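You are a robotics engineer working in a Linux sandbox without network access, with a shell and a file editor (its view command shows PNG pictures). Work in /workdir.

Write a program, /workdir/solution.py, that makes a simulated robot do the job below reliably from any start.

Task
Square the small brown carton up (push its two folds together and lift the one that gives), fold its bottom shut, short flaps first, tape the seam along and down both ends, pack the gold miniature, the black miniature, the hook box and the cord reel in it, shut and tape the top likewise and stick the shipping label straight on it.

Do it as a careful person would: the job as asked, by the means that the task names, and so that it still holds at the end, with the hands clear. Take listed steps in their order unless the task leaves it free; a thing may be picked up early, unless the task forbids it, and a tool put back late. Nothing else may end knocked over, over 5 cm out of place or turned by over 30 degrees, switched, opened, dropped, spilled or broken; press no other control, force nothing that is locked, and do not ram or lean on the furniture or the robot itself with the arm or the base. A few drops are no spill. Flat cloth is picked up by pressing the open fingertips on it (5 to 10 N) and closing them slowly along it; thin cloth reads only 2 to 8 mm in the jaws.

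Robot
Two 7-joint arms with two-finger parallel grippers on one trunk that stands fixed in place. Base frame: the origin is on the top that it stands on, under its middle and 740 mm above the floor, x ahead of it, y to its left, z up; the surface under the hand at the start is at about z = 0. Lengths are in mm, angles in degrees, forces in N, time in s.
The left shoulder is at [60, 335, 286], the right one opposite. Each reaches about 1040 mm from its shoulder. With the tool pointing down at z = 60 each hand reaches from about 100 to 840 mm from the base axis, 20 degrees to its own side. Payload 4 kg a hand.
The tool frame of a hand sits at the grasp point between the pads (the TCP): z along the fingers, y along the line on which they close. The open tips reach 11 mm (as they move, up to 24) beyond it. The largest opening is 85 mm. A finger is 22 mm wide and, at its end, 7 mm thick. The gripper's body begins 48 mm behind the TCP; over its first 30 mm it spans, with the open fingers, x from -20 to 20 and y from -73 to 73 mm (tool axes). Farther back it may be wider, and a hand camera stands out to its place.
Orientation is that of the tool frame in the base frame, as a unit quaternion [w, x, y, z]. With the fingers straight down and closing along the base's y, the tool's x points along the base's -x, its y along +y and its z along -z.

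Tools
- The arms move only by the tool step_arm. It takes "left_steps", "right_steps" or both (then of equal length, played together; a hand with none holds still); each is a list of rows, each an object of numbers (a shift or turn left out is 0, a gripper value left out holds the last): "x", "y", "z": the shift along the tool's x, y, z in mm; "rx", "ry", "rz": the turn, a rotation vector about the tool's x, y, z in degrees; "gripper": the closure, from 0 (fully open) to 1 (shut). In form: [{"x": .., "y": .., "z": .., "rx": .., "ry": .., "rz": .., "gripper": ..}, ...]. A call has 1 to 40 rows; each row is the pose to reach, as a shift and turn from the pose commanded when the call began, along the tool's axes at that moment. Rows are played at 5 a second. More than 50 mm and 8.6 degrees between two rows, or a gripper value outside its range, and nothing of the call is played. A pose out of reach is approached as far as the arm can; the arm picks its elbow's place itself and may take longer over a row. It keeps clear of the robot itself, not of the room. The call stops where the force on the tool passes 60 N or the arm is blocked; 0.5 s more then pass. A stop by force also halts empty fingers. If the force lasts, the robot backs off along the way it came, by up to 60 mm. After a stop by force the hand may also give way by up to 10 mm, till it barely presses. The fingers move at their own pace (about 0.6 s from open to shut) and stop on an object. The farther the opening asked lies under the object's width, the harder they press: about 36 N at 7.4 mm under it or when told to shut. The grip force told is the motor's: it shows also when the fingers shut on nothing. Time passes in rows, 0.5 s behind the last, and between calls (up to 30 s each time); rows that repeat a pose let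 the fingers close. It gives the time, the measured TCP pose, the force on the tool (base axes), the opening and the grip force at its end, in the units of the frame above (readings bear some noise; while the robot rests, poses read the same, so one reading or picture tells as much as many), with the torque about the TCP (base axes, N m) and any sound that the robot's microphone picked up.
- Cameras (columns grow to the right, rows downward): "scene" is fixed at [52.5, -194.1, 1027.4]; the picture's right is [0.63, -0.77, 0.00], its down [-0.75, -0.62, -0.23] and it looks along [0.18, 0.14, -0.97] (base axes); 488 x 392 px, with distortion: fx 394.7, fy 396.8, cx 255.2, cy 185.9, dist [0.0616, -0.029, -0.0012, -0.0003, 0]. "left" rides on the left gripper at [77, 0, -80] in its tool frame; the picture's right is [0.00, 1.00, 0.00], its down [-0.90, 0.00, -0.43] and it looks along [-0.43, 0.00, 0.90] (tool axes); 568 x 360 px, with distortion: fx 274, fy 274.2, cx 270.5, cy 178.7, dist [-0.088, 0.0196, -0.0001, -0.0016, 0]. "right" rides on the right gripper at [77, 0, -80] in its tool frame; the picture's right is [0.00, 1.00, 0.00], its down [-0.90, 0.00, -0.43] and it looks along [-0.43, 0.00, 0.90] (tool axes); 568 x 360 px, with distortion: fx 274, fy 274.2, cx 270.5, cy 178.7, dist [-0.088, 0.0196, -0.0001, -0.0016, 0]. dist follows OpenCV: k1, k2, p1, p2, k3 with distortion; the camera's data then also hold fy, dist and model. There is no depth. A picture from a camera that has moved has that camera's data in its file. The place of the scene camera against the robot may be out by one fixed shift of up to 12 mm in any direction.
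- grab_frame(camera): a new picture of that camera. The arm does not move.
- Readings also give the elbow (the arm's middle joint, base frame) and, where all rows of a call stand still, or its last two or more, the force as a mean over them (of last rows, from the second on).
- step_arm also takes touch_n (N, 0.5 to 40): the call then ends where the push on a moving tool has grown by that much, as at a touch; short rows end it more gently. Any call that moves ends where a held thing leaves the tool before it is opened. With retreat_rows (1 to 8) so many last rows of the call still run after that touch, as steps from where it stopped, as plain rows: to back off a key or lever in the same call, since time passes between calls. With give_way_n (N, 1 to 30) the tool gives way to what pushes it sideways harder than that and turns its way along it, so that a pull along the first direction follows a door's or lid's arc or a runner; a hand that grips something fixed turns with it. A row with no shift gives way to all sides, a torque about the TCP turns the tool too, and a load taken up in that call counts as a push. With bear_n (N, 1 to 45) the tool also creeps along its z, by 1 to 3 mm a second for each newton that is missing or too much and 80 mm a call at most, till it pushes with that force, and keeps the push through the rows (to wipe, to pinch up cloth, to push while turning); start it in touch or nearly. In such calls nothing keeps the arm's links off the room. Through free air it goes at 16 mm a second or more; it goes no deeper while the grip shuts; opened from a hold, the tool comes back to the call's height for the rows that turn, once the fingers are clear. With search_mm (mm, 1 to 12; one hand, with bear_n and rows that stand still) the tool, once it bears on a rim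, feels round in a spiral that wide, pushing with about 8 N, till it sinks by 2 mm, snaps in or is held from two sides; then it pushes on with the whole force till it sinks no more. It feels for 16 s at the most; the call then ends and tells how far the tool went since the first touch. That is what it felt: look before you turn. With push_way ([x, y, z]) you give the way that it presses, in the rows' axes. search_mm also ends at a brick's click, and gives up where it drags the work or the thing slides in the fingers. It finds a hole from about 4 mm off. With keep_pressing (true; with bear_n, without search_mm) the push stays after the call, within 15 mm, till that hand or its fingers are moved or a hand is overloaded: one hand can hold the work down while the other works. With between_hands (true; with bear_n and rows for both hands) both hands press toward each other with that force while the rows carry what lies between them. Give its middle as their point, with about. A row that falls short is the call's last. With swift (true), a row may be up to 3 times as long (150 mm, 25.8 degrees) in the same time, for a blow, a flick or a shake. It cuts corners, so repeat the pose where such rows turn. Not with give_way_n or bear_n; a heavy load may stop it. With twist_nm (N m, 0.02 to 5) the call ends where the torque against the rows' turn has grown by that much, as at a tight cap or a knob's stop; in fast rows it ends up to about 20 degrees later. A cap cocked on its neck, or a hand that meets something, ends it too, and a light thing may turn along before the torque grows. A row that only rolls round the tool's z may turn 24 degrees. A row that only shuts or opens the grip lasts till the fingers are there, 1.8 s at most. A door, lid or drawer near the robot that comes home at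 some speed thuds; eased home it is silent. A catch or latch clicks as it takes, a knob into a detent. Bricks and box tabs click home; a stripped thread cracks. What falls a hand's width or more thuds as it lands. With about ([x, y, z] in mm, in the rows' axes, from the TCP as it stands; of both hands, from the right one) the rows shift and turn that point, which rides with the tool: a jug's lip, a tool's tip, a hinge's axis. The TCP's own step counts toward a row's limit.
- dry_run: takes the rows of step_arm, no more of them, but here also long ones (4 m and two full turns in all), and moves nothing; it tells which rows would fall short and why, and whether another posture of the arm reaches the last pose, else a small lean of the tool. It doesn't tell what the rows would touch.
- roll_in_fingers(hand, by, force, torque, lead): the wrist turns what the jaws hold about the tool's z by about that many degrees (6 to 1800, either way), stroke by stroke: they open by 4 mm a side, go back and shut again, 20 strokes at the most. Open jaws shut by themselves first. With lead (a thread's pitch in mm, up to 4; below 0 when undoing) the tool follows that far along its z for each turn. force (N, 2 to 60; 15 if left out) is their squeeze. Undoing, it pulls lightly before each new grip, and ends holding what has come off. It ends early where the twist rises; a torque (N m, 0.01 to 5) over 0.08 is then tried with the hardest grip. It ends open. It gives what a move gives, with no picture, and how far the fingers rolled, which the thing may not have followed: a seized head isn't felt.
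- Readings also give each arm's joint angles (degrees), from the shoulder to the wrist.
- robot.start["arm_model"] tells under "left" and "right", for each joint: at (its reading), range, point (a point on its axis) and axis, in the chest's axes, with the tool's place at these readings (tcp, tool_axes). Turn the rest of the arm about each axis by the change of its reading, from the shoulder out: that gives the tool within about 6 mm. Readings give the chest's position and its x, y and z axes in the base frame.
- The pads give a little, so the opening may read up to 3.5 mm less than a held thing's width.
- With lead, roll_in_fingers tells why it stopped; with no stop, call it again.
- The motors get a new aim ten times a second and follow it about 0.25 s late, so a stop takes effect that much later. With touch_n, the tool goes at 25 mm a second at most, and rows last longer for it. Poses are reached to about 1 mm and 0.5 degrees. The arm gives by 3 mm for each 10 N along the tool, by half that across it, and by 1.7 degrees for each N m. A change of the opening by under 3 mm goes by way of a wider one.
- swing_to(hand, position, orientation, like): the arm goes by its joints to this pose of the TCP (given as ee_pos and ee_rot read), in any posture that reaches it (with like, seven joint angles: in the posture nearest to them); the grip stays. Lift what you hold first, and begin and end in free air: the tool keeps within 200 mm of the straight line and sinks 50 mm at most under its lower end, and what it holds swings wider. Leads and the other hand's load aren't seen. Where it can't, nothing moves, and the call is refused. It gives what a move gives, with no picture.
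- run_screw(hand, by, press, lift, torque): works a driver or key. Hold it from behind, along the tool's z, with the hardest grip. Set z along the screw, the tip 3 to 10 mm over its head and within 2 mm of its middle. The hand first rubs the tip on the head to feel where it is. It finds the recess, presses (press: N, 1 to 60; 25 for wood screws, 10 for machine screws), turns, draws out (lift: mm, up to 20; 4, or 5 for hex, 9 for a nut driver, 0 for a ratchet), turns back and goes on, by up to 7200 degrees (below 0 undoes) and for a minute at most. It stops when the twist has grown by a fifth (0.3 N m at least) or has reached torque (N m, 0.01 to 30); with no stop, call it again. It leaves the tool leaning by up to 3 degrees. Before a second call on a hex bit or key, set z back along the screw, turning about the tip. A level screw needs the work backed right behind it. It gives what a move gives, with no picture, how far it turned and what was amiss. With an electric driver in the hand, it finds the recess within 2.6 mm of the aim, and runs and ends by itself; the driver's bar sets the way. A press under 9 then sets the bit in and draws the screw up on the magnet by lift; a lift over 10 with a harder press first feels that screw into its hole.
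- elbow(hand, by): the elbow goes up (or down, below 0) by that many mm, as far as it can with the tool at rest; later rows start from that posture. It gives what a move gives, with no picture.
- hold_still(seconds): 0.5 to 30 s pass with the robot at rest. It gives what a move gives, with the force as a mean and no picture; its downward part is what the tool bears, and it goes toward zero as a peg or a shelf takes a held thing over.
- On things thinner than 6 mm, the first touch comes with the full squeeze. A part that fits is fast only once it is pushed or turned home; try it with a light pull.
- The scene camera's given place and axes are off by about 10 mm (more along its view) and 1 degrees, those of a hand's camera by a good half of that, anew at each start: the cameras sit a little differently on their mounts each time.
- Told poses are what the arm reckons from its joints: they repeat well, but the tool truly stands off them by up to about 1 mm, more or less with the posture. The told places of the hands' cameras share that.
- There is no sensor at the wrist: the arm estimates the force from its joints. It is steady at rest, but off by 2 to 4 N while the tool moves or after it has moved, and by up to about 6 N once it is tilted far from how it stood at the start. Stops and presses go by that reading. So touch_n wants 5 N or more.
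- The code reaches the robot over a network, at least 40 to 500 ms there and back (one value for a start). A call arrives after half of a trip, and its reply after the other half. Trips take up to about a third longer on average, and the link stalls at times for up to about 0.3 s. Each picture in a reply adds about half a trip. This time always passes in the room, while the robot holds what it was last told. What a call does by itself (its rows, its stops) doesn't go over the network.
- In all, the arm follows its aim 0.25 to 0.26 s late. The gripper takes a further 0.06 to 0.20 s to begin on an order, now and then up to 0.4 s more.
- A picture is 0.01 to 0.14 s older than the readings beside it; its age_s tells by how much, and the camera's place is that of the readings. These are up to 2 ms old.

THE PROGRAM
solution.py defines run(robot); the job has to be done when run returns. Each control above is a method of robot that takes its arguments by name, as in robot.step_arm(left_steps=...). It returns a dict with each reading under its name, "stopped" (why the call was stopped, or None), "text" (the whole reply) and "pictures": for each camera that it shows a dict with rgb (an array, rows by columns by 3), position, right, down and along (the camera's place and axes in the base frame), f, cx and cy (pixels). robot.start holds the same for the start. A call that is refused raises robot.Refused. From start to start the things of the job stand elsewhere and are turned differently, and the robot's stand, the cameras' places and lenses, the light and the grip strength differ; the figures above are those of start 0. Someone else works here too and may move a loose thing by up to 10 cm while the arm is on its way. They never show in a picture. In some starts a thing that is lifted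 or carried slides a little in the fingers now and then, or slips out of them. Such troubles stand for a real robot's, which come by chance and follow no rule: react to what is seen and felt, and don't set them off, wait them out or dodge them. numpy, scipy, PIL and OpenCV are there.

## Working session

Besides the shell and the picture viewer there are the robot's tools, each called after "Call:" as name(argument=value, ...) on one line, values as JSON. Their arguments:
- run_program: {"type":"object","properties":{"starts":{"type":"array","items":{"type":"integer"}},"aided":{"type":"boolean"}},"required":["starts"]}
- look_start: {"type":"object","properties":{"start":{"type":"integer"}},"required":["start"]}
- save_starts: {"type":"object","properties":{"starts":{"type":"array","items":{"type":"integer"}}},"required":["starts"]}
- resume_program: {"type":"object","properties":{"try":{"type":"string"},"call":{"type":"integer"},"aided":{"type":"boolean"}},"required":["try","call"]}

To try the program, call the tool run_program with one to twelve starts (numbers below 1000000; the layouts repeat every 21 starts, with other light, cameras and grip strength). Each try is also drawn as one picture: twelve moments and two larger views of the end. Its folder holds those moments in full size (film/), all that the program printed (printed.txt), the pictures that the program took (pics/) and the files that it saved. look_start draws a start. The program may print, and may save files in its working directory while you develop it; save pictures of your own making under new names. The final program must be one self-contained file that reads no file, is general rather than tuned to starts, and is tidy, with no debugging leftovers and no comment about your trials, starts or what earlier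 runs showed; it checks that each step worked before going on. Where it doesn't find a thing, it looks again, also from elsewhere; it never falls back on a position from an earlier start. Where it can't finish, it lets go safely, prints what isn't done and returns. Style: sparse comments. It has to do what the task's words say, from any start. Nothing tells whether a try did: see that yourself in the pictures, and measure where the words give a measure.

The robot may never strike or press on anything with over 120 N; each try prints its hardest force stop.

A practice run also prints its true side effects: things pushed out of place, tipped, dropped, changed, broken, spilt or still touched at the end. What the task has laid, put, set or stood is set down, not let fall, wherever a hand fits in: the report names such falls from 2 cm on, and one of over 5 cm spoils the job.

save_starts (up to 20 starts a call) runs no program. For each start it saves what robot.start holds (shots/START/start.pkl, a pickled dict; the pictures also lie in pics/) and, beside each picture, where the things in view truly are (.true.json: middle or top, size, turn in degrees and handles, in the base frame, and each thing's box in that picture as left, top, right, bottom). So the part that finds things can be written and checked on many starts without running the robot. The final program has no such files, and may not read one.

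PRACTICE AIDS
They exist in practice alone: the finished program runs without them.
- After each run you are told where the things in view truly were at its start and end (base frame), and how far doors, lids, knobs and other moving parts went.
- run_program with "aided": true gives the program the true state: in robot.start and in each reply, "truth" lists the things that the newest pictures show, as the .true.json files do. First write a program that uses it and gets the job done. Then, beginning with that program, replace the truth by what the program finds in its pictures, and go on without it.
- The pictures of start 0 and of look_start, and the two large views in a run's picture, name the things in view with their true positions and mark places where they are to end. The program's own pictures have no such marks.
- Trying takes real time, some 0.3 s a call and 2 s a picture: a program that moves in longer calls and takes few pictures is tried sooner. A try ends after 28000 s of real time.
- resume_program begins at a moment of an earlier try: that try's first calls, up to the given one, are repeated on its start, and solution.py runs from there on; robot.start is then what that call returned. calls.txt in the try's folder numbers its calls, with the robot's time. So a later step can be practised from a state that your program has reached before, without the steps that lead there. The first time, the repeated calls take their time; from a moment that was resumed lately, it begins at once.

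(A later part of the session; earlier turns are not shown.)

```bash
cd /workdir; wc -l src/*.py; cat src/p0.py src/p1.py
```

```text
  207 src/p0.py
  237 src/p1.py
  144 src/p2.py
  233 src/p3.py
  203 src/p4.py
  669 src/p5.py
 1693 total
"""Makes up the small brown carton, packs it, tapes it and labels it. Lengths in mm, angles in degrees."""
import re
from heapq import heappop, heappush
from itertools import combinations, product

import cv2
import numpy as np
from scipy.optimize import least_squares
from scipy.spatial.transform import Rotation

X, Y, Z = np.eye(3)
HANDS = ('left', 'right')


class Trouble(Exception):
    pass


class Slipped(Trouble):
    pass


# ---------------------------------------------------------------- geometry

def V(*a):
    return np.array(a, float)


def unit(v):
    return v / np.linalg.norm(v, axis=-1, keepdims=True)


def rot(axis, deg):
    x, y, z = unit(axis)
    K = np.array([[0, -z, y], [z, 0, -x], [-y, x, 0]])
    return np.eye(3) + np.sin(np.radians(deg)) * K + (1 - np.cos(np.radians(deg))) * K @ K


def rvec(R):
    return np.degrees(Rotation.from_matrix(R).as_rotvec())


def rmat(v):
    return Rotation.from_rotvec(np.radians(v)).as_matrix()


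def slerp(R0, R1, k):
    return R0 @ rmat(k * rvec(R0.T @ R1))


def frame(z, x):
    z = unit(z)
    x = unit(x - z * (x @ z))
    return np.column_stack([x, np.cross(z, x), z])


def heading(v):
    return np.degrees(np.arctan2(v[1], v[0]))


def wrap(deg, period=360):
    return (deg + period / 2) % period - period / 2


def ground(p, z=0.):
    return V(p[0], p[1], z)


class Block:
    """An upright block; c is the middle of its underside."""

    def __init__(self, c, yaw, size):
        self.c, self.yaw, self.size = V(*c), float(yaw), V(*size)
        self.R = rot(Z, yaw)

    def at(self, x=0., y=0., z=0.):
        return self.c + self.R @ V(x, y, z)

    def part(self, x, y, size, z=0.):
        return Block(self.at(x, y, z), self.yaw, size)

    def put(self, pose):
        """A pose given in the block's frame, in the base frame."""
        return (self.at(*pose[0]), self.R @ pose[1]) + tuple(pose[2:])

    def corners(self):
        return self.c + np.array(list(product((-.5, .5), (-.5, .5), (0, 1)))) * self.size @ self.R.T

    def distance(self, P):
        d = np.abs((P - self.at(z=self.size[2] / 2)) @ self.R) - self.size / 2
        return np.linalg.norm(np.maximum(d, 0), axis=-1) + np.minimum(d.max(-1), 0)

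    def gap(self, other):
        axes = np.hstack([self.R, other.R])
        a, b = self.corners() @ axes, other.corners() @ axes
        return np.maximum(a.min(0) - b.max(0), b.min(0) - a.max(0)).max()

    def off(self, other, period=360):
        """How far the corners are from those of the same block elsewhere."""
        turn = np.radians(abs(wrap(self.yaw - other.yaw, period)))
        return np.linalg.norm(self.c - other.c) + turn * self.size[:2].max() / 2


def between(a, b, k):
    return Block(a.c + (b.c - a.c) * k, a.yaw + (b.yaw - a.yaw) * k, a.size)


# ---------------------------------------------------------------- the arms

JOINTS = np.array([[60, 330, 157.6], [60, 335.4, 285.9], [60, 341.8, 496.3], [60, 335.4, 706.6],
                   [60, 329, 915], [60, 328.8, 1021], [60, 328.7, 1188.4], [60, 328.7, 1330.5]])
AXES = np.array([-Z, Y, Z, Y, Z, Y, Z])
LOW, HIGH = V(-175, -126, -175, 2, -175, -117, -175), V(175, 126, 175, 145, 175, 117, 175)
SIDE = {'left': 1, 'right': -1}
CAMERA = V(77, 0, -80)


def forward(hand, q):
    """Tool position and axes, joint positions and joint axes."""
    mirror = V(1, SIDE[hand], 1)
    P, A = JOINTS * mirror, AXES * mirror * SIDE[hand]
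    R, p, points, axes = np.eye(3), P[0], [], []
    for j in range(7):
        points.append(p)
        axes.append(R @ A[j])
        R = R @ rot(A[j], q[j])
        p = p + R @ (P[j + 1] - P[j])
    return p, R * V(-1, -1, 1), np.array(points), np.array(axes)


def inverse(hand, p, R, q):
    """Joint angles near q, with its third joint kept, and the error left."""
    q = V(*q)
    for _ in range(50):
        p1, R1, points, axes = forward(hand, q)
        e = np.r_[(p - p1) / 300, np.radians(rvec(R @ R1.T))]
        if np.abs(e).max() < 3e-4:
            break
        J = np.vstack([np.cross(axes, p1 - points).T / 300, axes.T])
        J[:, 2] = 0
        dq = J.T @ np.linalg.solve(J @ J.T + 3e-4 * np.eye(6), e)
        q += np.degrees(dq * min(1, .5 / (np.abs(dq).max() + 1e-9)))
        q[[0, 4, 6]] = wrap(q[[0, 4, 6]])
    return q, np.abs(e).max()


def posture(hand, p, R, swivel=0):
    """Elbow-up joint angles for a pose, and their margin to the limits (below 0: out of reach)."""
    wrist = p - 309.5 * R[:, 2] - JOINTS[1] * V(1, SIDE[hand], 1)
    for q5, q7 in ((0, 90), (0, -90), (70, 0), (-70, 0)):
        q, error = inverse(hand, p, R, [-SIDE[hand] * heading(wrist), 20, swivel, 110, q5, 50, q7])
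        if abs(q[4]) > 90:
            q[4:] = wrap(q[4] + 180), -q[5], wrap(q[6] + 180)
        if error < 1e-3:
            return q, np.minimum(q - LOW, HIGH - q).min()
    return q, -90.


def reach(width):
    """How far the fingertips stand out beyond the TCP."""
    return np.interp(width, [0, 20, 45, 65, 85], [24, 23.7, 21.5, 17.5, 11])


def hand_balls(width):
    """The hand as balls (x, y, z, radius) in the tool frame; the first twelve are the fingertips."""
    r, k = reach(width), 43 + .12 * width
    balls = [(x, s * (width / 2 + 4), r - d, 5.5) for d in (5, 18, 32) for s in (-1, 1) for x in (-6, 6)]
    balls += [(0, s * (width / 2 + 12), r - 48, 14) for s in (-1, 1)]
    balls += [(0, y * k, -65, 20) for y in (-1, -.5, 0, .5, 1)]
    balls += [(80, 0, -88, 19), (55, 0, -105, 16), (42, 20, -152, 25), (42, -20, -152, 25)]
    return np.array(balls + [(0, 0, z, 42) for z in (-105, -140, -180, -225, -270)] + [(0, 0, -309, 50)])


def placed(balls, p, R):
    return np.c_[p + balls[:, :3] @ R.T, balls[:, 3]]


def arm_balls(hand, q, width):
    """Hand, then six balls of the forearm, then the elbow and seven of the upper arm."""
    p, R, J, _ = forward(hand, q)
    links = [np.r_[J[5] + (J[3] - J[5]) * t, 44] for t in np.linspace(.15, .85, 6)] + [np.r_[J[3], 58]]
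    links += [np.r_[J[3] + (J[1] - J[3]) * t, 46] for t in np.linspace(.12, .88, 7)]
    return np.vstack([placed(hand_balls(width), p, R), links])


def touching(point, R, out, width=0.):
    """Pose and opening at which the foremost edge of the fingertips meets a surface (normal: out) at point."""
    k = np.clip(R.T @ out / .06, -1, 1)
    return point - R @ V(-11 * k[0], -(7 + width / 2) * k[1], reach(width)), R, width


def rolling(point, R, out, width=0.):
    """Like touching, but the fingertips roll over the surface as it turns, and don't slide."""
    k = np.clip(R.T @ out / .06, -1, 1)
    edge = R @ V(-11 * k[0], -(7 + width / 2) * k[1], 0)
    along = edge - out * (edge @ out)
    return touching(point + along * np.linalg.norm(edge) / max(np.linalg.norm(along), 1e-6), R, out, width)


def shifted(pose, by):
    return (pose[0] + by,) + tuple(pose[1:])


def looking(eye, target, up):
    """The pose whose camera sits at eye and looks at target, with the picture's top toward up."""
    R = frame(target - eye, up) @ rot(Y, 25.46)
    return eye - R @ CAMERA, R


# ---------------------------------------------------------------- pictures

def on_bench(P):
    return (P[..., 0] > -55) & (P[..., 1] < 395) & (P[..., 1] > -700)


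class View:
    """A picture of a hand camera. mount holds the camera's true turn and shift against its told place."""

    def __init__(self, picture, mount):
        self.rgb = np.asarray(picture['rgb'], np.uint8)
        self.K = np.array([[picture['f'], 0, picture['cx']], [0, picture.get('fy', picture['f']), picture['cy']], [0, 0, 1]])
        self.dist = V(*picture.get('dist', [0] * 5))
        self.told = V(*picture['position']), np.column_stack([picture[k] for k in ('right', 'down', 'along')])
        self.mount = mount
        self.hidden = np.zeros(self.rgb.shape[:2], np.uint8)
        self.maps = {}

    def logs(self):
        return np.log(cv2.GaussianBlur(np.float32(self.rgb), (0, 0), .8) + 4)

    def sort_colours(self, table):
        """table: the log colour of the table top as this camera sees it."""
        L = self.logs() - np.float32(table)
        red, light, blue = L[..., 0] - L[..., 1], L[..., 1], L[..., 2] - L[..., 1]
        green = (red < .085) & (red > -.15) & (blue > -.2) & (blue < .085)
        if green.mean() > .05:
            light = light - np.median(light[green])
        glare = (light > .4) & (red > .04)
        self.tint = red, blue
        self.maps = {name: np.float32(m) for name, m in dict(
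            table=green,
            card=(red > .17) & (red < .8) & (blue < -.03),
            yellow=(blue < -.56) & (red < .62) | glare & (blue < .03) & (red < .3) & (light > .42),
            dark=(light < -.08) & (red > .05) & (red < .3) & (blue > -.06) & (blue < .3),
            blue=blue > .3,
            white=(light > .25) & (blue > 0) & (red > .04) & (red < .25),
            paper=(light > -.2) & (blue > 0) & (red > .04) & (red < .25),
            red=(red > .33) & (blue > .12 - .37 * red)).items()}

    def sample(self, image, pixels, outside=0):
        at = np.float32(pixels).reshape(pixels.shape[0], -1, 2)
        return cv2.remap(image, at, None, cv2.INTER_LINEAR, borderValue=outside)

    def unseen(self, pixels):
        return self.sample(np.float32(self.hidden), pixels, 1) > .01

    def pose(self):
        p, R = self.told
        return p + R @ self.mount[3:], R @ rmat(self.mount[:3])

    def pixels(self, P):
        p, R = self.pose()
        Q = (P - p) @ R
        x, y = (Q[..., i] / np.maximum(Q[..., 2], 1) for i in (0, 1))
        k1, k2, p1, p2, k3 = self.dist
        r = np.minimum(x * x + y * y, 2.2)
        s = 1 + r * (k1 + r * (k2 + r * k3))
        return np.stack([self.K[0, 0] * (x * s + 2 * p1 * x * y + p2 * (r + 2 * x * x)) + self.K[0, 2],
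                         self.K[1, 1] * (y * s + p1 * (r + 2 * y * y) + 2 * p2 * x * y) + self.K[1, 2]], -1)

    def own_rays(self, pixels):
        xy = cv2.undistortPoints(np.float64(pixels).reshape(-1, 1, 2), self.K, self.dist)[:, 0]
        return unit(np.c_[xy, np.ones(len(xy))])

    def hide(self, balls):
        p, R = self.pose()
        for ball in balls:
            d = ball[:3] - p
            if d @ R[:, 2] > ball[3] + 5:
                A = frame(d, R[:, 0] + 1e-3)
                r = ball[3] / np.sqrt(max(1 - (ball[3] / np.linalg.norm(d)) ** 2, .1))
                t = np.linspace(0, 2 * np.pi, 12, endpoint=False)[:, None]
                rim = self.pixels(ball[:3] + r * (np.cos(t) * A[:, 0] + np.sin(t) * A[:, 1]))
                cv2.fillConvexPoly(self.hidden, cv2.convexHull(np.clip(rim, -3000, 3000).astype(np.int32)), 1)


def calibrate(views, mounts):
    """Finds the cameras' mounts from features that several views share; returns where the features are."""
    sift = cv2.SIFT_create(contrastThreshold=.012)
    found = []
    for v in views:
        grey = cv2.cvtColor(v.rgb, cv2.COLOR_RGB2GRAY)
        keys, marks = sift.detectAndCompute(cv2.normalize(grey, None, 0, 255, cv2.NORM_MINMAX), 1 - v.hidden)
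        # OpenCV's SIFT reports its points a quarter of a pixel too far right and down.
        found.append((v.own_rays(np.array([k.pt for k in keys]) - .25), marks))
    tracks = {}
    for i, j in combinations(range(len(views)), 2):
        (pi, Ri), (pj, Rj) = views[i].pose(), views[j].pose()
        a, b = found[i][0] @ Ri.T, found[j][0] @ Rj.T
        near = np.abs(unit(np.cross(a, pj - pi)) @ b.T) < .06
        cost = np.sqrt(np.maximum((found[i][1] ** 2).sum(1)[:, None] + (found[j][1] ** 2).sum(1) - 2 * found[i][1] @ found[j][1].T, 0))
        cost[~near] = 1e4
        two = np.partition(cost, 1, axis=1)
        for m, n in enumerate(cost.argmin(1)):
            if two[m, 0] < min(.7 * two[m, 1], 230) and cost[:, n].argmin() == m:
                track = tracks.setdefault((i, m), {(i, m)}) | tracks.setdefault((j, n), {(j, n)})
                tracks.update(dict.fromkeys(track, track))
    tracks = sorted({tuple(sorted(t)) for t in tracks.values() if len({i for i, _ in t}) == len(t)})
    track, view = np.array([(k, i) for k, t in enumerate(tracks) for i, _ in t]).T
    rays = np.array([found[i][0][m] for t in tracks for i, m in t])
    prior = np.tile([.5, .5, .5, 4, 4, 4], len(mounts))
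    points = np.zeros((len(tracks), 3))

    def misses(x):
        for k, mount in enumerate(mounts):
            mount[:] = x[6 * k:6 * k + 6]
        p, R = (np.array(a)[view] for a in zip(*[v.pose() for v in views]))
        d = np.einsum('nij,nj->ni', R, rays)
        M = np.eye(3) - d[:, :, None] * d[:, None]
        A, B = np.tile(1e-9 * np.eye(3), (len(tracks), 1, 1)), np.zeros((len(tracks), 3, 1))
        np.add.at(A, track, M)
        np.add.at(B, track, M @ p[..., None])
        points[:] = np.linalg.solve(A, B)[:, :, 0]
        return 274 * (unit(points[track] - p) - d)

    x, good = np.zeros(len(prior)), np.ones(len(track), bool)
    for limit in (8, 2.5, 1.2, .9):
        bad = track[np.linalg.norm(misses(x), axis=1) > limit]
        good = ~np.isin(track, bad)
        x = least_squares(lambda x: np.r_[misses(x)[good].ravel(), .5 * x / prior], x, x_scale=prior,
                          loss='soft_l1', f_scale=limit / 4, max_nfev=15).x
    misses(x)
    return points[np.unique(track[good])]


def table_colour(views):
    L = np.concatenate([v.logs()[v.hidden == 0][::7] for v in views])
    tint = L[:, [0, 2]] - L[:, 1:2]
    count, a, b = np.histogram2d(*tint.T, bins=(50, 60), range=((-.38, .12), (-.5, .1)))
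    i, j = np.unravel_index(cv2.GaussianBlur(count, (0, 0), 2).argmax(), count.shape)
    return np.median(L[np.linalg.norm(tint - (a[i], b[j]), axis=1) < .06], axis=0)


def search(views, colour, size, z, centre, radius, yaws, against=None):
    """Places for a level rectangle of that colour at height z, the best first: middle, yaw and score (1 at most)."""
    step = 6. if max(size) > 200 else 3.
    n = int((radius + max(size) / 2 + 16) / step)
    u = np.arange(-n, n + 1) * step
    P = V(centre[0], centre[1], z) + u[:, None, None] * Y + u[None, :, None] * X
    votes, count, rim = 0, 0, 0
    for v in views:
        pixels = v.pixels(P)
        seen = np.float32(~v.unseen(pixels) & on_bench(P))
        hit = v.sample(v.maps[colour], pixels)
        votes = votes + seen * (hit - (v.sample(v.maps[against], pixels) if against else 1 - hit))
        rim, count = rim + seen * hit, count + seen
    votes, rim = (np.float32(m / np.maximum(count, min(len(views), 2) * .7)) for m in (votes, rim))
    inner, outer = (tuple(int(round((s + d) / step / 2 - .5)) * 2 + 1 for s in size[:2]) for d in (0, 8 * step))
    scores = []
    for yaw in yaws:
        M = cv2.getRotationMatrix2D((n, n), float(yaw), 1)
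        a, b = (cv2.warpAffine(m, M, m.shape) for m in (votes, rim))
        ring = (cv2.blur(b, outer) * np.prod(outer) - cv2.blur(b, inner) * np.prod(inner)) / (np.prod(outer) - np.prod(inner))
        scores.append(cv2.warpAffine(np.float32(cv2.blur(a, inner) - .7 * ring), M, a.shape, flags=cv2.WARP_INVERSE_MAP))
    best, turn = np.where(np.hypot(u[:, None], u) <= radius, np.max(scores, 0), -9), np.argmax(scores, 0)
    places = []
    while len(places) < 4 and best.max() > -.5:
        at = np.unravel_index(best.argmax(), best.shape)
        places.append((ground(P[at]), yaws[turn[at]], best[at]))
        best[np.linalg.norm(P - P[at], axis=2) < .45 * max(size[:2])] = -9
    return places


def oblong(length, width, x=0., y=0.):
    return np.array([(1, -1), (1, 1), (-1, 1), (-1, -1)]) * (length / 2, width / 2) + (x, y)


def circle(radius, x=0., y=0.):
    t = np.linspace(0, 2 * np.pi, 24, endpoint=False)
    return radius * 1.005 * np.c_[np.cos(t), np.sin(t)] + (x, y)


def contour(plan, low, high, eye, edges):
    """Points and directions along the outline of a prism seen from eye, all in the prism's frame."""
    A, B = plan, np.roll(plan, -1, 0)
    facing = (B - A)[:, 1] * (eye[0] - A[:, 0]) - (B - A)[:, 0] * (eye[1] - A[:, 1]) > 0
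    inner = 'inner' in edges
    lines = [(V(*a, low), V(*b, low)) for a, b, f in zip(A, B, facing) if f and 'foot' in edges]
    lines += [(V(*a, high), V(*b, high)) for a, b, f in zip(A, B, facing) if (inner or not f) and 'top' in edges]
    if high - low > 20:
        lines += [(V(*a, low), V(*a, high)) for a, f, g in zip(A, facing, np.roll(facing, 1)) if f != g or f and inner]
    points = [(a + (b - a) * t, unit(b - a)) for a, b in lines
              for t in np.linspace(0, 1, int(np.clip(np.linalg.norm(b - a) / 4, 1, 30)) + 2)[1:-1]]
    return np.array(points).reshape(-1, 2, 3).transpose(1, 0, 2)


def find_edges(view, colour, against, P, D, middle, span):
    """For outline points P with directions D: where the picture has the edge, its normal, whether found and seen."""
    at = view.pixels(P)
    normal = unit((view.pixels(P + D) - at) @ np.array([[0, 1], [-1, 0]]) + 1e-9)
    normal *= np.sign(((at - view.pixels(middle)) * normal).sum(1))[:, None]
    s = np.arange(-span - 5, span + 5.1, .5)
    pixels = at[:, None] + s[:, None] * normal[:, None]
    inside = view.sample(view.maps[colour], pixels)
    rgb, unseen = view.sample(np.float32(view.rgb), pixels), view.unseen(pixels)
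    if against == 'any':
        L = np.log(rgb + 4)
        outside = np.clip(np.linalg.norm(L - np.roll(L, 10, 1), axis=2) / .35, 0, 1)
    else:
        outside = view.sample(view.maps[against], pixels) if against else 1 - inside
    inside, outside = (cv2.blur(m * ~unseen, (5, 1)) for m in (inside, outside))
    slope = np.linalg.norm(np.roll(rgb, 1, 1) - np.roll(rgb, -1, 1), axis=2)
    step = (np.roll(inside, 5, 1) * np.roll(outside, -5, 1))[:, 10:-10]
    k = (step * (1 + np.sqrt(slope[:, 10:-10])) * (1 - .3 * np.abs(s[10:-10]) / span)).argmax(1)
    rows = np.arange(len(P))[:, None]
    window = k[:, None] + 10 + np.arange(-3, 4)
    weight = slope[rows, window] ** 2 + 1e-6
    offset = (weight * s[window]).sum(1) / weight.sum(1)
    seen = ~unseen[:, len(s) // 2 - 6:len(s) // 2 + 7].any(1)
    return at + offset[:, None] * normal, normal, seen & (step[rows[:, 0], k] > .55), seen


def fit(views, parts, c, yaw, spans=(10, 5, 3), edges=('top', 'foot')):
    """Fits prisms (plan, low, high, colour, background) to the views: place, yaw and the share of the outline found."""
    x = V(c[0], c[1], yaw)
    for span in spans:
        found, total = [], 0
        c, R = ground(x), rot(Z, x[2])
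        for v, (plan, low, high, colour, against) in product(views, parts):
            P, D = contour(plan, low, high, R.T @ (v.pose()[0] - c), edges)
            if len(P):
                middle = c + R @ V(*plan.mean(0), (low + high) / 2)
                at, normal, ok, seen = find_edges(v, colour, against, c + P @ R.T, D @ R.T, middle, span)
                found.append((v, P[ok], at[ok], normal[ok]))
                total += seen.sum()
        if sum(len(f[1]) for f in found) < 12:
            return c, x[2], 0.

        def misses(y):
            return np.concatenate([((v.pixels(ground(y) + P @ rot(Z, y[2]).T) - at) * normal).sum(1) for v, P, at, normal in found])

        x0 = x
        x = least_squares(lambda y: np.r_[misses(y), .05 * (y - x0)], x, loss='cauchy', f_scale=span / 4).x
    return ground(x), x[2], (np.abs(misses(x)) < 1.5).sum() / total
```

```bash
cd /workdir; cat src/p3.py src/p4.py
```

```text
# ---------------------------------------------------------------- moving and looking

MAST = np.array([(0, 0, z, 52) for z in (10, 45)] + [(x, 0, 101, 26) for x in (50, 25, 0, -25, -50)]
                + [(-.2 * z, 0, 110 + z, 20) for z in range(0, 700, 25)])
BRACKET = Block((14, 0, 92), 0, (120, 48, 19))
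COLUMNS = {h: np.array([(60, 330 * SIDE[h], z, 48) for z in range(65, 300, 28)]) for h in HANDS}
ROOM = [BRACKET, Block((300, -800, 0), 0, (2000, 200, 2000)), Block((850, 0, 0), 0, (200, 2000, 2000)),
        Block((630, 0, 785), 0, (600, 2000, 600))]
NOTHING = np.zeros((0, 4))


def other(hand):
    return HANDS[hand == 'left']


def ball_gap(A, B):
    return (np.linalg.norm(A[:, None, :3] - B[:, :3], axis=2) - A[:, 3:] - B[:, 3]).min()


def block_gap(balls, block):
    return (block.distance(balls[:, :3]) - balls[:, 3]).min()


class Rig:
    """The robot, what it was last told, what it carries and what stands round it."""

    def __init__(self, robot):
        self.robot, self.last = robot, robot.start
        self.aim = {h: self.pose(h) for h in HANDS}
        self.load = {h: NOTHING for h in HANDS}
        self.mounts = {h: np.zeros(6) for h in HANDS}
        self.table, self.things = {}, {}
        self.random = np.random.default_rng(0)

    def pose(self, hand):
        w, x, y, z = self.last[hand + '_ee_rot']
        return V(*self.last[hand + '_ee_pos']), Rotation.from_quat([x, y, z, w]).as_matrix()

    def joints(self, hand):
        return V(*self.last[hand + '_joint angles'])

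    def width(self, hand):
        return self.last[hand + '_grip_width']

    def give(self, hand, point=(0, 0, 0)):
        """How far a point of the tool is pushed from where it was told to be."""
        (p, R), (p0, R0) = self.pose(hand), self.aim[hand]
        return p - p0 + (R - R0) @ point

    def balls(self, hand, q=None):
        q = self.joints(hand) if q is None else q
        return np.vstack([placed(self.load[hand], *forward(hand, q)[:2]), arm_balls(hand, q, self.width(hand))])

    def gaps(self, hand, q, rest):
        """Clearances of the arm at q, each less its safety margin; rest: the balls of the other arm."""
        A = self.balls(hand, q)
        blocks = ROOM + [b for thing in self.things.values() for b in thing]
        return np.array([ball_gap(A, rest) - 50, ball_gap(A[:-14], np.vstack([A[-7:], COLUMNS[hand]])) - 35,
                         ball_gap(A, np.vstack([MAST, COLUMNS[other(hand)]])) - 35, (A[:, 2] - A[:, 3]).min() - 30]
                        + [block_gap(A, b) - 25 for b in blocks])

    def clearance(self, hand, q):
        return self.gaps(hand, q, self.balls(other(hand))).min()

    def move(self, left=None, right=None, v=40, w=7.5, hold=0, within=None, **options):
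        """Goes straight through poses (place, axes[, opening]), by v mm and w degrees a row at most.

        Returns False if a touch that was asked for ended the move."""
        ways = {h: way if isinstance(way, list) else [way] for h, way in zip(HANDS, (left, right)) if way is not None}
        if within:
            ways = {h: [within.put(pose) for pose in way] for h, way in ways.items()}
        rows = [{h: self.aim[h] for h in ways}]
        for k in range(max(map(len, ways.values()))):
            begin, end = rows[-1], {h: way[min(k, len(way) - 1)] for h, way in ways.items()}
            n = int(max(max(np.linalg.norm(end[h][0] - begin[h][0]) / v,
                            np.linalg.norm(rvec(begin[h][1].T @ end[h][1])) / w) for h in ways) - 1e-6) + 1
            rows += [{h: (begin[h][0] + (end[h][0] - begin[h][0]) * i / n, slerp(begin[h][1], end[h][1], i / n)) + end[h][2:]
                      for h in ways} for i in range(1, n + 1)]
        rows, failures = rows[1:] + rows[-1:] * hold, 0
        while rows:
            steps = {h + '_steps': [self.row(h, row[h]) for row in rows[:40]] for h in ways}
            try:
                self.last = self.robot.step_arm(**steps, **options)
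            except self.robot.Refused as refusal:
                raise Trouble(f'a move was refused: {refusal}')
            stopped = self.last['stopped']
            short = re.findall(r'(left|right) hand out of reach[^:]*: row (\d+)', self.last['text'])
            done = int(short[0][1]) if short else min(len(rows), 40)
            resting = {h: self.aim[h] for h in HANDS if h not in ways}
            self.aim.update({h: rows[done - 1][h][:2] for h in ways})
            self.aim.update({h: self.pose(h) for h in HANDS if stopped or h in dict(short)})
            if short and not stopped:
                failures += 1
                if failures > 3 or any(np.linalg.norm(self.aim[h][0] - rows[done - 1][h][0]) > 15 for h in ways):
                    raise Trouble(f'the {short[0][0]} hand fell short')
            if not stopped:
                rows = rows[done:]
            elif self.let_go(stopped):
                rest = rows[max(int(re.search(r'row (\d+)', stopped)[1]) - 1, 0):]
                return self.move(**resting, **{h: [row[h] for row in rest] for h in ways}, v=48, w=8.4, **options)
            elif 'touch_n' in options:
                return False
            else:
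                raise Trouble(f'the arm was stopped {stopped}')
            if any(np.linalg.norm(self.give(h)) > 25 for h in ways):
                self.aim.update({h: self.pose(h) for h in ways})
                raise Trouble('the arms were in each other\'s way')
        return True

    def both(self, pairs, **options):
        return self.move(*map(list, zip(*pairs)), **options)

    def go(self, hand, way, **options):
        return self.move(**{hand: way}, **options)

    def grip(self, hand, width):
        self.go(hand, self.aim[hand] + (width,), hold=2)
        return self.width(hand)

    def row(self, hand, pose):
        p, R = self.aim[hand]
        row = dict(zip(('x', 'y', 'z', 'rx', 'ry', 'rz'), np.r_[R.T @ (pose[0] - p), rvec(R.T @ pose[1])].tolist()))
        if len(pose) > 2:
            row['gripper'] = float(np.clip(1 - pose[2] / 85, 0, 1))
        return row

    def let_go(self, stopped):
        """Whether a stop only tells that the fingers came off something that they weren't carrying."""
        if 'held thing left' not in stopped:
            return False
        for hand in HANDS:
            if len(self.load[hand]) and other(hand) + ' hand' not in stopped:
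                raise Slipped(f'the load slipped out of the {hand} hand')
        return True

    def swing(self, hand, q, pose=None):
        p, R = pose[:2] if pose else forward(hand, q)[:2]
        x, y, z, w = Rotation.from_matrix(R).as_quat().tolist()
        self.last = self.robot.swing_to(hand=hand, position=p.tolist(), orientation=[w, x, y, z], like=q.tolist())
        stopped = self.last['stopped']
        self.aim.update({h: self.pose(h) for h in HANDS} if stopped else {hand: (p, R)})
        if stopped and not self.let_go(stopped):
            raise Trouble(f'the arm was stopped {stopped}')
        if stopped:
            self.swing(hand, q, pose)

    def route(self, hand, goal, detour):
        """Joint angles to go through, clear of all that is known."""
        start, rest = self.joints(hand), self.balls(other(hand))
        need = np.minimum(0, np.minimum(self.gaps(hand, start, rest), self.gaps(hand, goal, rest)) - 3)

        def free(q):
            return (np.minimum(LOW, start) <= q).all() and (q <= np.maximum(HIGH, start)).all() and (self.gaps(hand, q, rest) >= need).all()

        def joined(a, b):
            ks = np.linspace(0, 1, int(np.abs(b - a).max() / 3) + 2)[1:-1]
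            return all(free(a + (b - a) * k) for k in self.random.permutation(ks))

        def cost(a, b):
            return np.linalg.norm((a - b) * (1, 1, .8, 1, .5, .5, .3))

        if not detour and joined(start, goal):
            return [goal]
        nodes = [start, goal]
        for q, by in product((start, goal), (70 * Z, 150 * Z, 250 * Z, V(90, 0, 90))):
            p, R = forward(hand, q)[:2]
            nodes.append(inverse(hand, p + by, R, q)[0])
        for spread in np.linspace(5, 35, 110):
            a, b = self.random.choice(10, 2, replace=False)
            nodes.append(nodes[a] + (nodes[b] - nodes[a]) * self.random.random() + self.random.normal(0, spread, 7))
        nodes = nodes[:2] + [q for q in nodes[2:] if free(q)]
        heap, done = [(0, 0, [0])], set()
        while heap:
            _, length, path = heappop(heap)
            if path[-1] in done or path == [0, 1] or path[1:] and not joined(nodes[path[-2]], nodes[path[-1]]):
                continue
            if path[-1] == 1:
                return [nodes[k] for k in path[1:]]
            done.add(path[-1])
            for k in set(range(len(nodes))) - done:
                further = length + cost(nodes[path[-1]], nodes[k]) + 10
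                heappush(heap, (further + cost(nodes[k], goal), further, path + [k]))

    def travel(self, hand, pose, swivel=0):
        """Goes to a pose through free air, ending in the arm's usual posture."""
        goal, margin = posture(hand, *pose[:2], swivel)
        if margin < 0:
            raise Trouble(f'a place is out of reach of the {hand} hand')
        for attempt in range(5):
            try:
                for q in self.route(hand, goal, attempt > 1) or ():
                    start = self.joints(hand)
                    n = int(np.abs(q - start)[:6].max() / (20 if attempt else 50)) + 1
                    for k in range(1, n + 1):
                        self.swing(hand, start + (q - start) * k / n, pose if q is goal and k == n else None)
                    if q is goal:
                        return
            except self.robot.Refused:
                pass
        raise Trouble(f'the {hand} arm found no way')

    def view(self, hand, picture):
        view = View(picture, self.mounts[hand])
        fingers = placed(hand_balls(self.width(hand))[:19], *self.pose(hand))
        view.hide(np.vstack([fingers + (0, 0, 0, 4), self.balls(other(hand)) + (0, 0, 0, 8), MAST + (0, 0, 0, 4)]
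                            + [c + (0, 0, 0, 7) for c in COLUMNS.values()]))
        if hand in self.table:
            view.sort_colours(self.table[hand])
        return view

    def look(self, hand):
        return self.view(hand, self.robot.grab_frame(camera=hand)['pictures'][hand])

    def look_past_fingers(self, hand):
        if self.width(hand) < 80 and not len(self.load[hand]):
            self.grip(hand, 85)
        return self.look(hand)

    def look_from(self, hand, eyes, target, ups=(X, Y, -Y, -X)):
        """A view of target from the first of the eyes that the camera can get to, or None."""
        for eye in eyes:
            options = []
            for up in ups:
                if np.linalg.norm(np.cross(unit(target - eye), unit(up))) > .4:
                    pose = looking(eye, target, up)
                    q, margin = posture(hand, *pose)
                    if margin > 6 and self.clearance(hand, q) > -5:
                        options.append((np.linalg.norm((q - self.joints(hand)) * (1, 1, 1, 1, 1, 1, .5)), pose))
            if options:
                self.travel(hand, min(options, key=lambda o: o[0])[1])
                return self.look_past_fingers(hand)


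# ---------------------------------------------------------------- hand poses for the single steps

DOWN = frame(-Z, X)
PARK = {'left': (V(300, 470, 300), DOWN), 'right': (V(300, -400, 330), DOWN)}
SURVEY = {'left': [((400, 150, 400), (220, 170, 0), X), ((260, 190, 400), (260, 170, 0), X),
                   ((300, 230, 330), (480, -50, 80), Z), ((330, 200, 430), (330, 120, 0), V(.3, -1, 0)),
                   ((330, 100, 420), (330, 170, 0), V(-.3, -1, 0))],
          'right': [((330, -470, 380), (230, -470, 0), X), ((330, -130, 430), (180, -170, 0), X),
                    ((300, -420, 320), (470, -130, 80), Z), ((280, -300, 430), (300, -230, 0), V(.3, 1, 0)),
                    ((300, -100, 420), (300, -220, 0), V(-.3, 1, 0))]}
LIFT = frame(V(0, -.3, -1), X)
FLOOR = 8
SLOTS = {'gold miniature': (19.5, -45, 90), 'black miniature': (-19.5, -45, 90),
         'hook box': (0, 55, -90), 'cord reel': (0, 55, -90)}


def on_flap(hinge, out, angle, R, radius, gap=0):
    """Shut fingertips on the outside of a flap that is folded in by angle."""
    c, s = np.cos(np.radians(angle)), np.sin(np.radians(angle))
    normal = c * out + s * Z
    return rolling(hinge + radius * (c * Z - s * out) + (2 + gap) * normal, R, normal)


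def gun_at(y, z, steep):
    """The tape gun with its roller at y and z over the seam, and its handle ahead and raised by steep."""
    G = frame(X, V(0, np.cos(np.radians(steep)), -np.sin(np.radians(steep))))
    return V(0, y, z) - G @ ROLLER, G


def pinching(edge, width, slide=(0, 0, 0)):
    """The left hand at the edge of a label that runs along x; its lower pad stays put as the fingers shut.

    slide: the label's shifts and turn in the fingers."""
    Q = rot(Y, 50) @ rot(Z, -slide[2])
    R = frame(Q @ rot(Z, -42) @ X, -Q @ rot(Z, -42) @ Y)
    return edge + Q @ V(11 - slide[0], -slide[1], width / 2) - 24 * R[:, 2], R, width


def laying(lying, z=0.):
    """Where a label's held edge is when that much of its free end lies flat; from the middle of its place."""
    rest = LABEL[0] - lying
    return V(LABEL[0] / 2 - lying - rest * .545, 0, rest * .84 + z)


def rubbing(x, y, z):
    """The right hand's shut fingertips on a label."""
    return touching(V(x, y, z), frame(V(-.3, -.5, -1), X), Z)


def gun_balls(p, R):
    """The tape gun as balls in the frame of a tool that has the pose p, R on it."""
    balls = np.array([(x, -17, 0, 18) for x in range(-140, -20, 24)] + [(*c, 0, 34) for c in circle(27, *HUB[:2])[::3]]
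                     + [(x, y, z, 14) for x, y in ((100, -32), (125, -20), (140, -49)) for z in (-16, 16)], float)
    return np.c_[(balls[:, :3] - p) @ R, balls[:, 3]]


def holding(size, tilt):
    """The hand's pose on a thing, in the thing's frame."""
    width, height = size[1:]
    return (height - 8 if height > 60 else reach(width) + 3 + abs(tilt) / 8) * Z, rot(Y, tilt) @ DOWN


def packing_place(name, size, tilt, packed):
    """A steady place in the carton's frame, near the thing's usual one, and the tilt at which the hand fits in there."""
    walls = [Block((145 * s, 0, 0), 0, (100, 400, 200)) for s in (-1, 1)] + [Block((0, 160 * s, 0), 0, (400, 100, 200)) for s in (-1, 1)]
    usual = SLOTS[name]
    spots = [usual[:2]] + list(product(range(-60, 61, 10), range(-75, 76, 10)))
    places = [(x, y, yaw, lean) for (x, y), yaw, lean in product(spots, (90, -90), {tilt, tilt / 2, 0})]
    for x, y, yaw, lean in sorted(places, key=lambda p: np.linalg.norm(np.subtract(p, (*usual, tilt)) * (1, 1, .02, size[2] / 25))):
        under = [b for b in packed if b.gap(Block((x, y, 0), yaw, (size[0], size[1], 200))) < 3]
        z = max([FLOOR] + [b.c[2] + b.size[2] for b in under])
        steady = not under or any(b.c[2] + b.size[2] == z and b.part(0, 0, b.size - (24, 24, 0)).distance(V(x, y, z)) < 1 for b in under)
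        spot = Block((x, y, z), yaw, size)
        hand = placed(hand_balls(min(size[1] + 8, 85)), *spot.put(holding(size, lean)))
        if (steady and z + size[2] < 94 and min(spot.gap(b) for b in walls) > 6
                and min(block_gap(hand, b) for b in walls + packed) > 1):
            return spot, lean
    raise Trouble(f'there is no room for the {name}')


def ways_to_lie(name):
    a, b, c = ITEMS[name][1]
    return [(a, b, c), (a, c, b)] + ([] if name == 'cord reel' else [(max(b, c), min(b, c), a)])


class Rise:
    """How the flat carton slides while it is squared up, and how the hands stand to it meanwhile.

    In the sliding frame the left fold stays at y = 205 and the right fold comes toward it."""
    ANGLES = (0, 8, 14, 20, 26, 33, 41, 50, 62, 76, 90)
    SWEEP = np.r_[0, 10:27:2, 30:51:4, 56:91:7, 110, 129]
    USUAL = V(20, 38, -.68, .02, -.78, .55, -.9, .55, 18)
    LEAST, MOST = V(-30, 0, -1, 0, -1, .25, -1.3, .4, 0), V(40, 42, 0, .4, 0, 1, 0, 1.2, 25)

    def __init__(self, x):
        self.x, self.knots, self.fold, self.z = x, x[:12].reshape(4, 3), 203, 3
        self.left_x, self.right_x = x[12:14]
        self.leans = [frame(V(a, b, -1), -Y) for a, b in x[14:20].reshape(3, 2)]
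        self.pitch = x[20]

    def place(self, angle):
        x, y, yaw = (np.interp(angle, (8, 26, 50, 90), column) for column in self.knots.T)
        return Block((x, y, 0), yaw, FLAT)

    def tube(self):
        return self.place(90).part(0, self.fold - 97, (TUBE[2], TUBE[0], TUBE[1]))

    def lifting(self, y, z):
        """The half-open left hand with the pad of its outer finger at y and the tip at z."""
        return V(self.left_x, y, z) - LIFT @ V(0, 22.5 * np.sign(LIFT[1, 1]), 21), LIFT, 45

    def stopping(self, y, z=6, k=0):
        R = slerp(*self.leans[:2], k)
        return V(self.right_x, y, z) - R @ V(-11, 0, 24), R, 0

    def beside(self):
        return self.place(0).put(self.lifting(215, 3)), self.place(0).put(self.stopping(-213))

    def hands(self, angle):
        """From 90 degrees on the left hand goes on alone; its inner finger then presses the carton on to the bench."""
        squeeze = np.interp(angle, [4, 10, 18, 33, 50, 70, 90], [9.2, 6.3, 4.2, 2.9, 1.7, 1, 0])
        k, at = np.interp(angle, [30, 90], [0, 1]), self.place(angle)
        t, pushed = np.radians(angle), np.radians(min(angle, 90))
        return (at.put(self.lifting(self.fold - squeeze + 220 * (np.cos(t) - np.cos(pushed)),
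                                    self.z + 220 * np.sin(t) - np.interp(angle, [20, 70, 90], [0, 3, 11]))),
                at.put(self.stopping(squeeze - 205 + 220 * (1 - np.cos(pushed)), 6 + 8 * k, k)))

    def leaving(self):
        return [self.place(90).put(self.stopping(y, z, 1)) for y, z in ((-7, 45), (-22, 130), (-37, 265))]

    def clamping(self, z, angle, half):
        """Both hands on the tube's side walls as it turns upright: the left turns it, the right is a pivot."""
        Q, tube = rot(Y, angle), self.tube()
        P = z * Z + Q @ V(-28, 0, 52)
        return (tube.put(rolling(P + half * Y, Q @ rot(Z, self.pitch * angle / 90) @ frame(-Y, X), Y, 85)),
                tube.put(touching(P - half * Y, self.leans[2], -Y)))

    def outside(self, P, angle):
        """How far points are outside the carton."""
        at, t = self.place(angle), np.radians(angle)
        x, y, z = ((P - at.c) @ at.R).T
        y = y - 205 + 220 * np.cos(np.radians(min(angle, 90)))
        slant, over = y * np.sin(t) - z * np.cos(t), 220 * np.cos(t)
        return np.max([np.abs(x) - 146, z - 220 * np.sin(t) - 10, slant, -slant - 190 * np.sin(t) - 6,
                       y - max(over, 0), min(over, 0) - 190 - y], 0)


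def edge_points(block):
    C = block.corners()
    return np.vstack([np.linspace(C[i], C[j], int(np.linalg.norm(C[i] - C[j]) / 14) + 2)
                      for i, j in combinations(range(8), 2) if i ^ j in (1, 2, 4)])


def plan_rise(flat, things, like=None):
    """The Rise that keeps carton and hands clearest of everything, and its least clearance.

    It may begin somewhere else, unless it is to be like an earlier one."""
    blocks = [b for name, thing in things.items() for b in thing if name != 'carton'] + [BRACKET]
    column = np.vstack([np.c_[circle(48, 60, -330), np.full(24, z)] for z in range(40, 240, 25)])
    points = np.vstack([edge_points(b) for b in blocks[:-1]] + [column])
    points = points[(points[:, 0] < 600) & (points[:, 2] < 240) & (np.abs(points[:, 1] + 100) < 380)]
    bracket = edge_points(BRACKET)
    fixed = np.vstack([*COLUMNS.values(), MAST[2:12]])
    balls = {width: hand_balls(width)[6:] for width in (0, 45, 85)}
    here = V(*flat.c[:2], flat.yaw)

    def rise_of(x):
        return Rise(np.r_[here if like else x[:3], x[3:]])

    def clearances(x):
        rise = rise_of(x)
        at, standing = rise.place(0), rise.tube().part(0, 0, (TUBE[1], TUBE[0], TUBE[2]))
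        pairs = [rise.hands(a) for a in Rise.ANGLES] + [rise.beside()]
        pairs += [(pairs[0][0], pose) for pose in rise.leaving()]
        pairs += [rise.clamping(*a) for a in ((113, 0, 120), (232, 0, 93), (260, 90, 93), (146, 90, 115))]
        gaps = [rise.outside(points, a).min() + 3 for a in Rise.SWEEP] + [standing.distance(points).min()]
        # A flap that brushes the bracket gives way.
        gaps += [rise.outside(bracket, a).min() + 8 for a in Rise.ANGLES]
        gaps += [between(flat, at, k).distance(points).min() + 12 for k in (.4, .7)]
        for hand, poses in zip(HANDS, zip(*pairs)):
            B = np.array([placed(balls[width], p, R) for p, R, width in poses])
            gaps += list((np.min([b.distance(B[..., :3]) for b in blocks], 0) - B[..., 3]).min(1))
            gaps += list((np.linalg.norm(B[:, :, None, :3] - fixed[:, :3], axis=3) - B[..., 3:] - fixed[:, 3]).min((1, 2)) - 20)
            gaps += list(np.linalg.norm(B[:, -1, :3] - JOINTS[1] * V(1, SIDE[hand], 1), axis=1) - 240)
        return np.array(gaps + [(rise.outside(b[6:, :3], a) - b[6:, 3]).min() + 6 for b, a in zip(B, Rise.ANGLES)])

    def misfit(x):
        knots = np.vstack([here, rise_of(x).knots]) * (1, 1, 4)
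        return np.r_[np.maximum(16 - clearances(x), 0) ** 1.5 / 2, .02 * np.diff(knots, axis=0).ravel(), .02 * (knots[-1] - (190, -135, -100)),
                     2 * (x[12:] - Rise.USUAL) / (Rise.MOST - Rise.LEAST)]

    guesses = [np.r_[first, (first + 3 * V(*end)) / 4, end, end - V(19, 33, 0), Rise.USUAL]
               for first, end in product((here, V(185, -135, -25)), ((205, -120, -30), (235, -60, -20), (230, -80, -42)))]
    fits = []
    for x in [like.x] if like else guesses:
        fits.append(least_squares(misfit, x, bounds=(np.r_[[-np.inf] * 12, Rise.LEAST], np.r_[[np.inf] * 12, Rise.MOST]), max_nfev=30, ftol=.004,
                                  x_scale=np.r_[[40, 40, 10] * 4, (Rise.MOST - Rise.LEAST) / 3], diff_step=1e-3))
        if clearances(fits[-1].x).min() > 12:
            break
    x = min(fits, key=lambda fit: fit.cost).x
    return rise_of(x), clearances(x).min()
```

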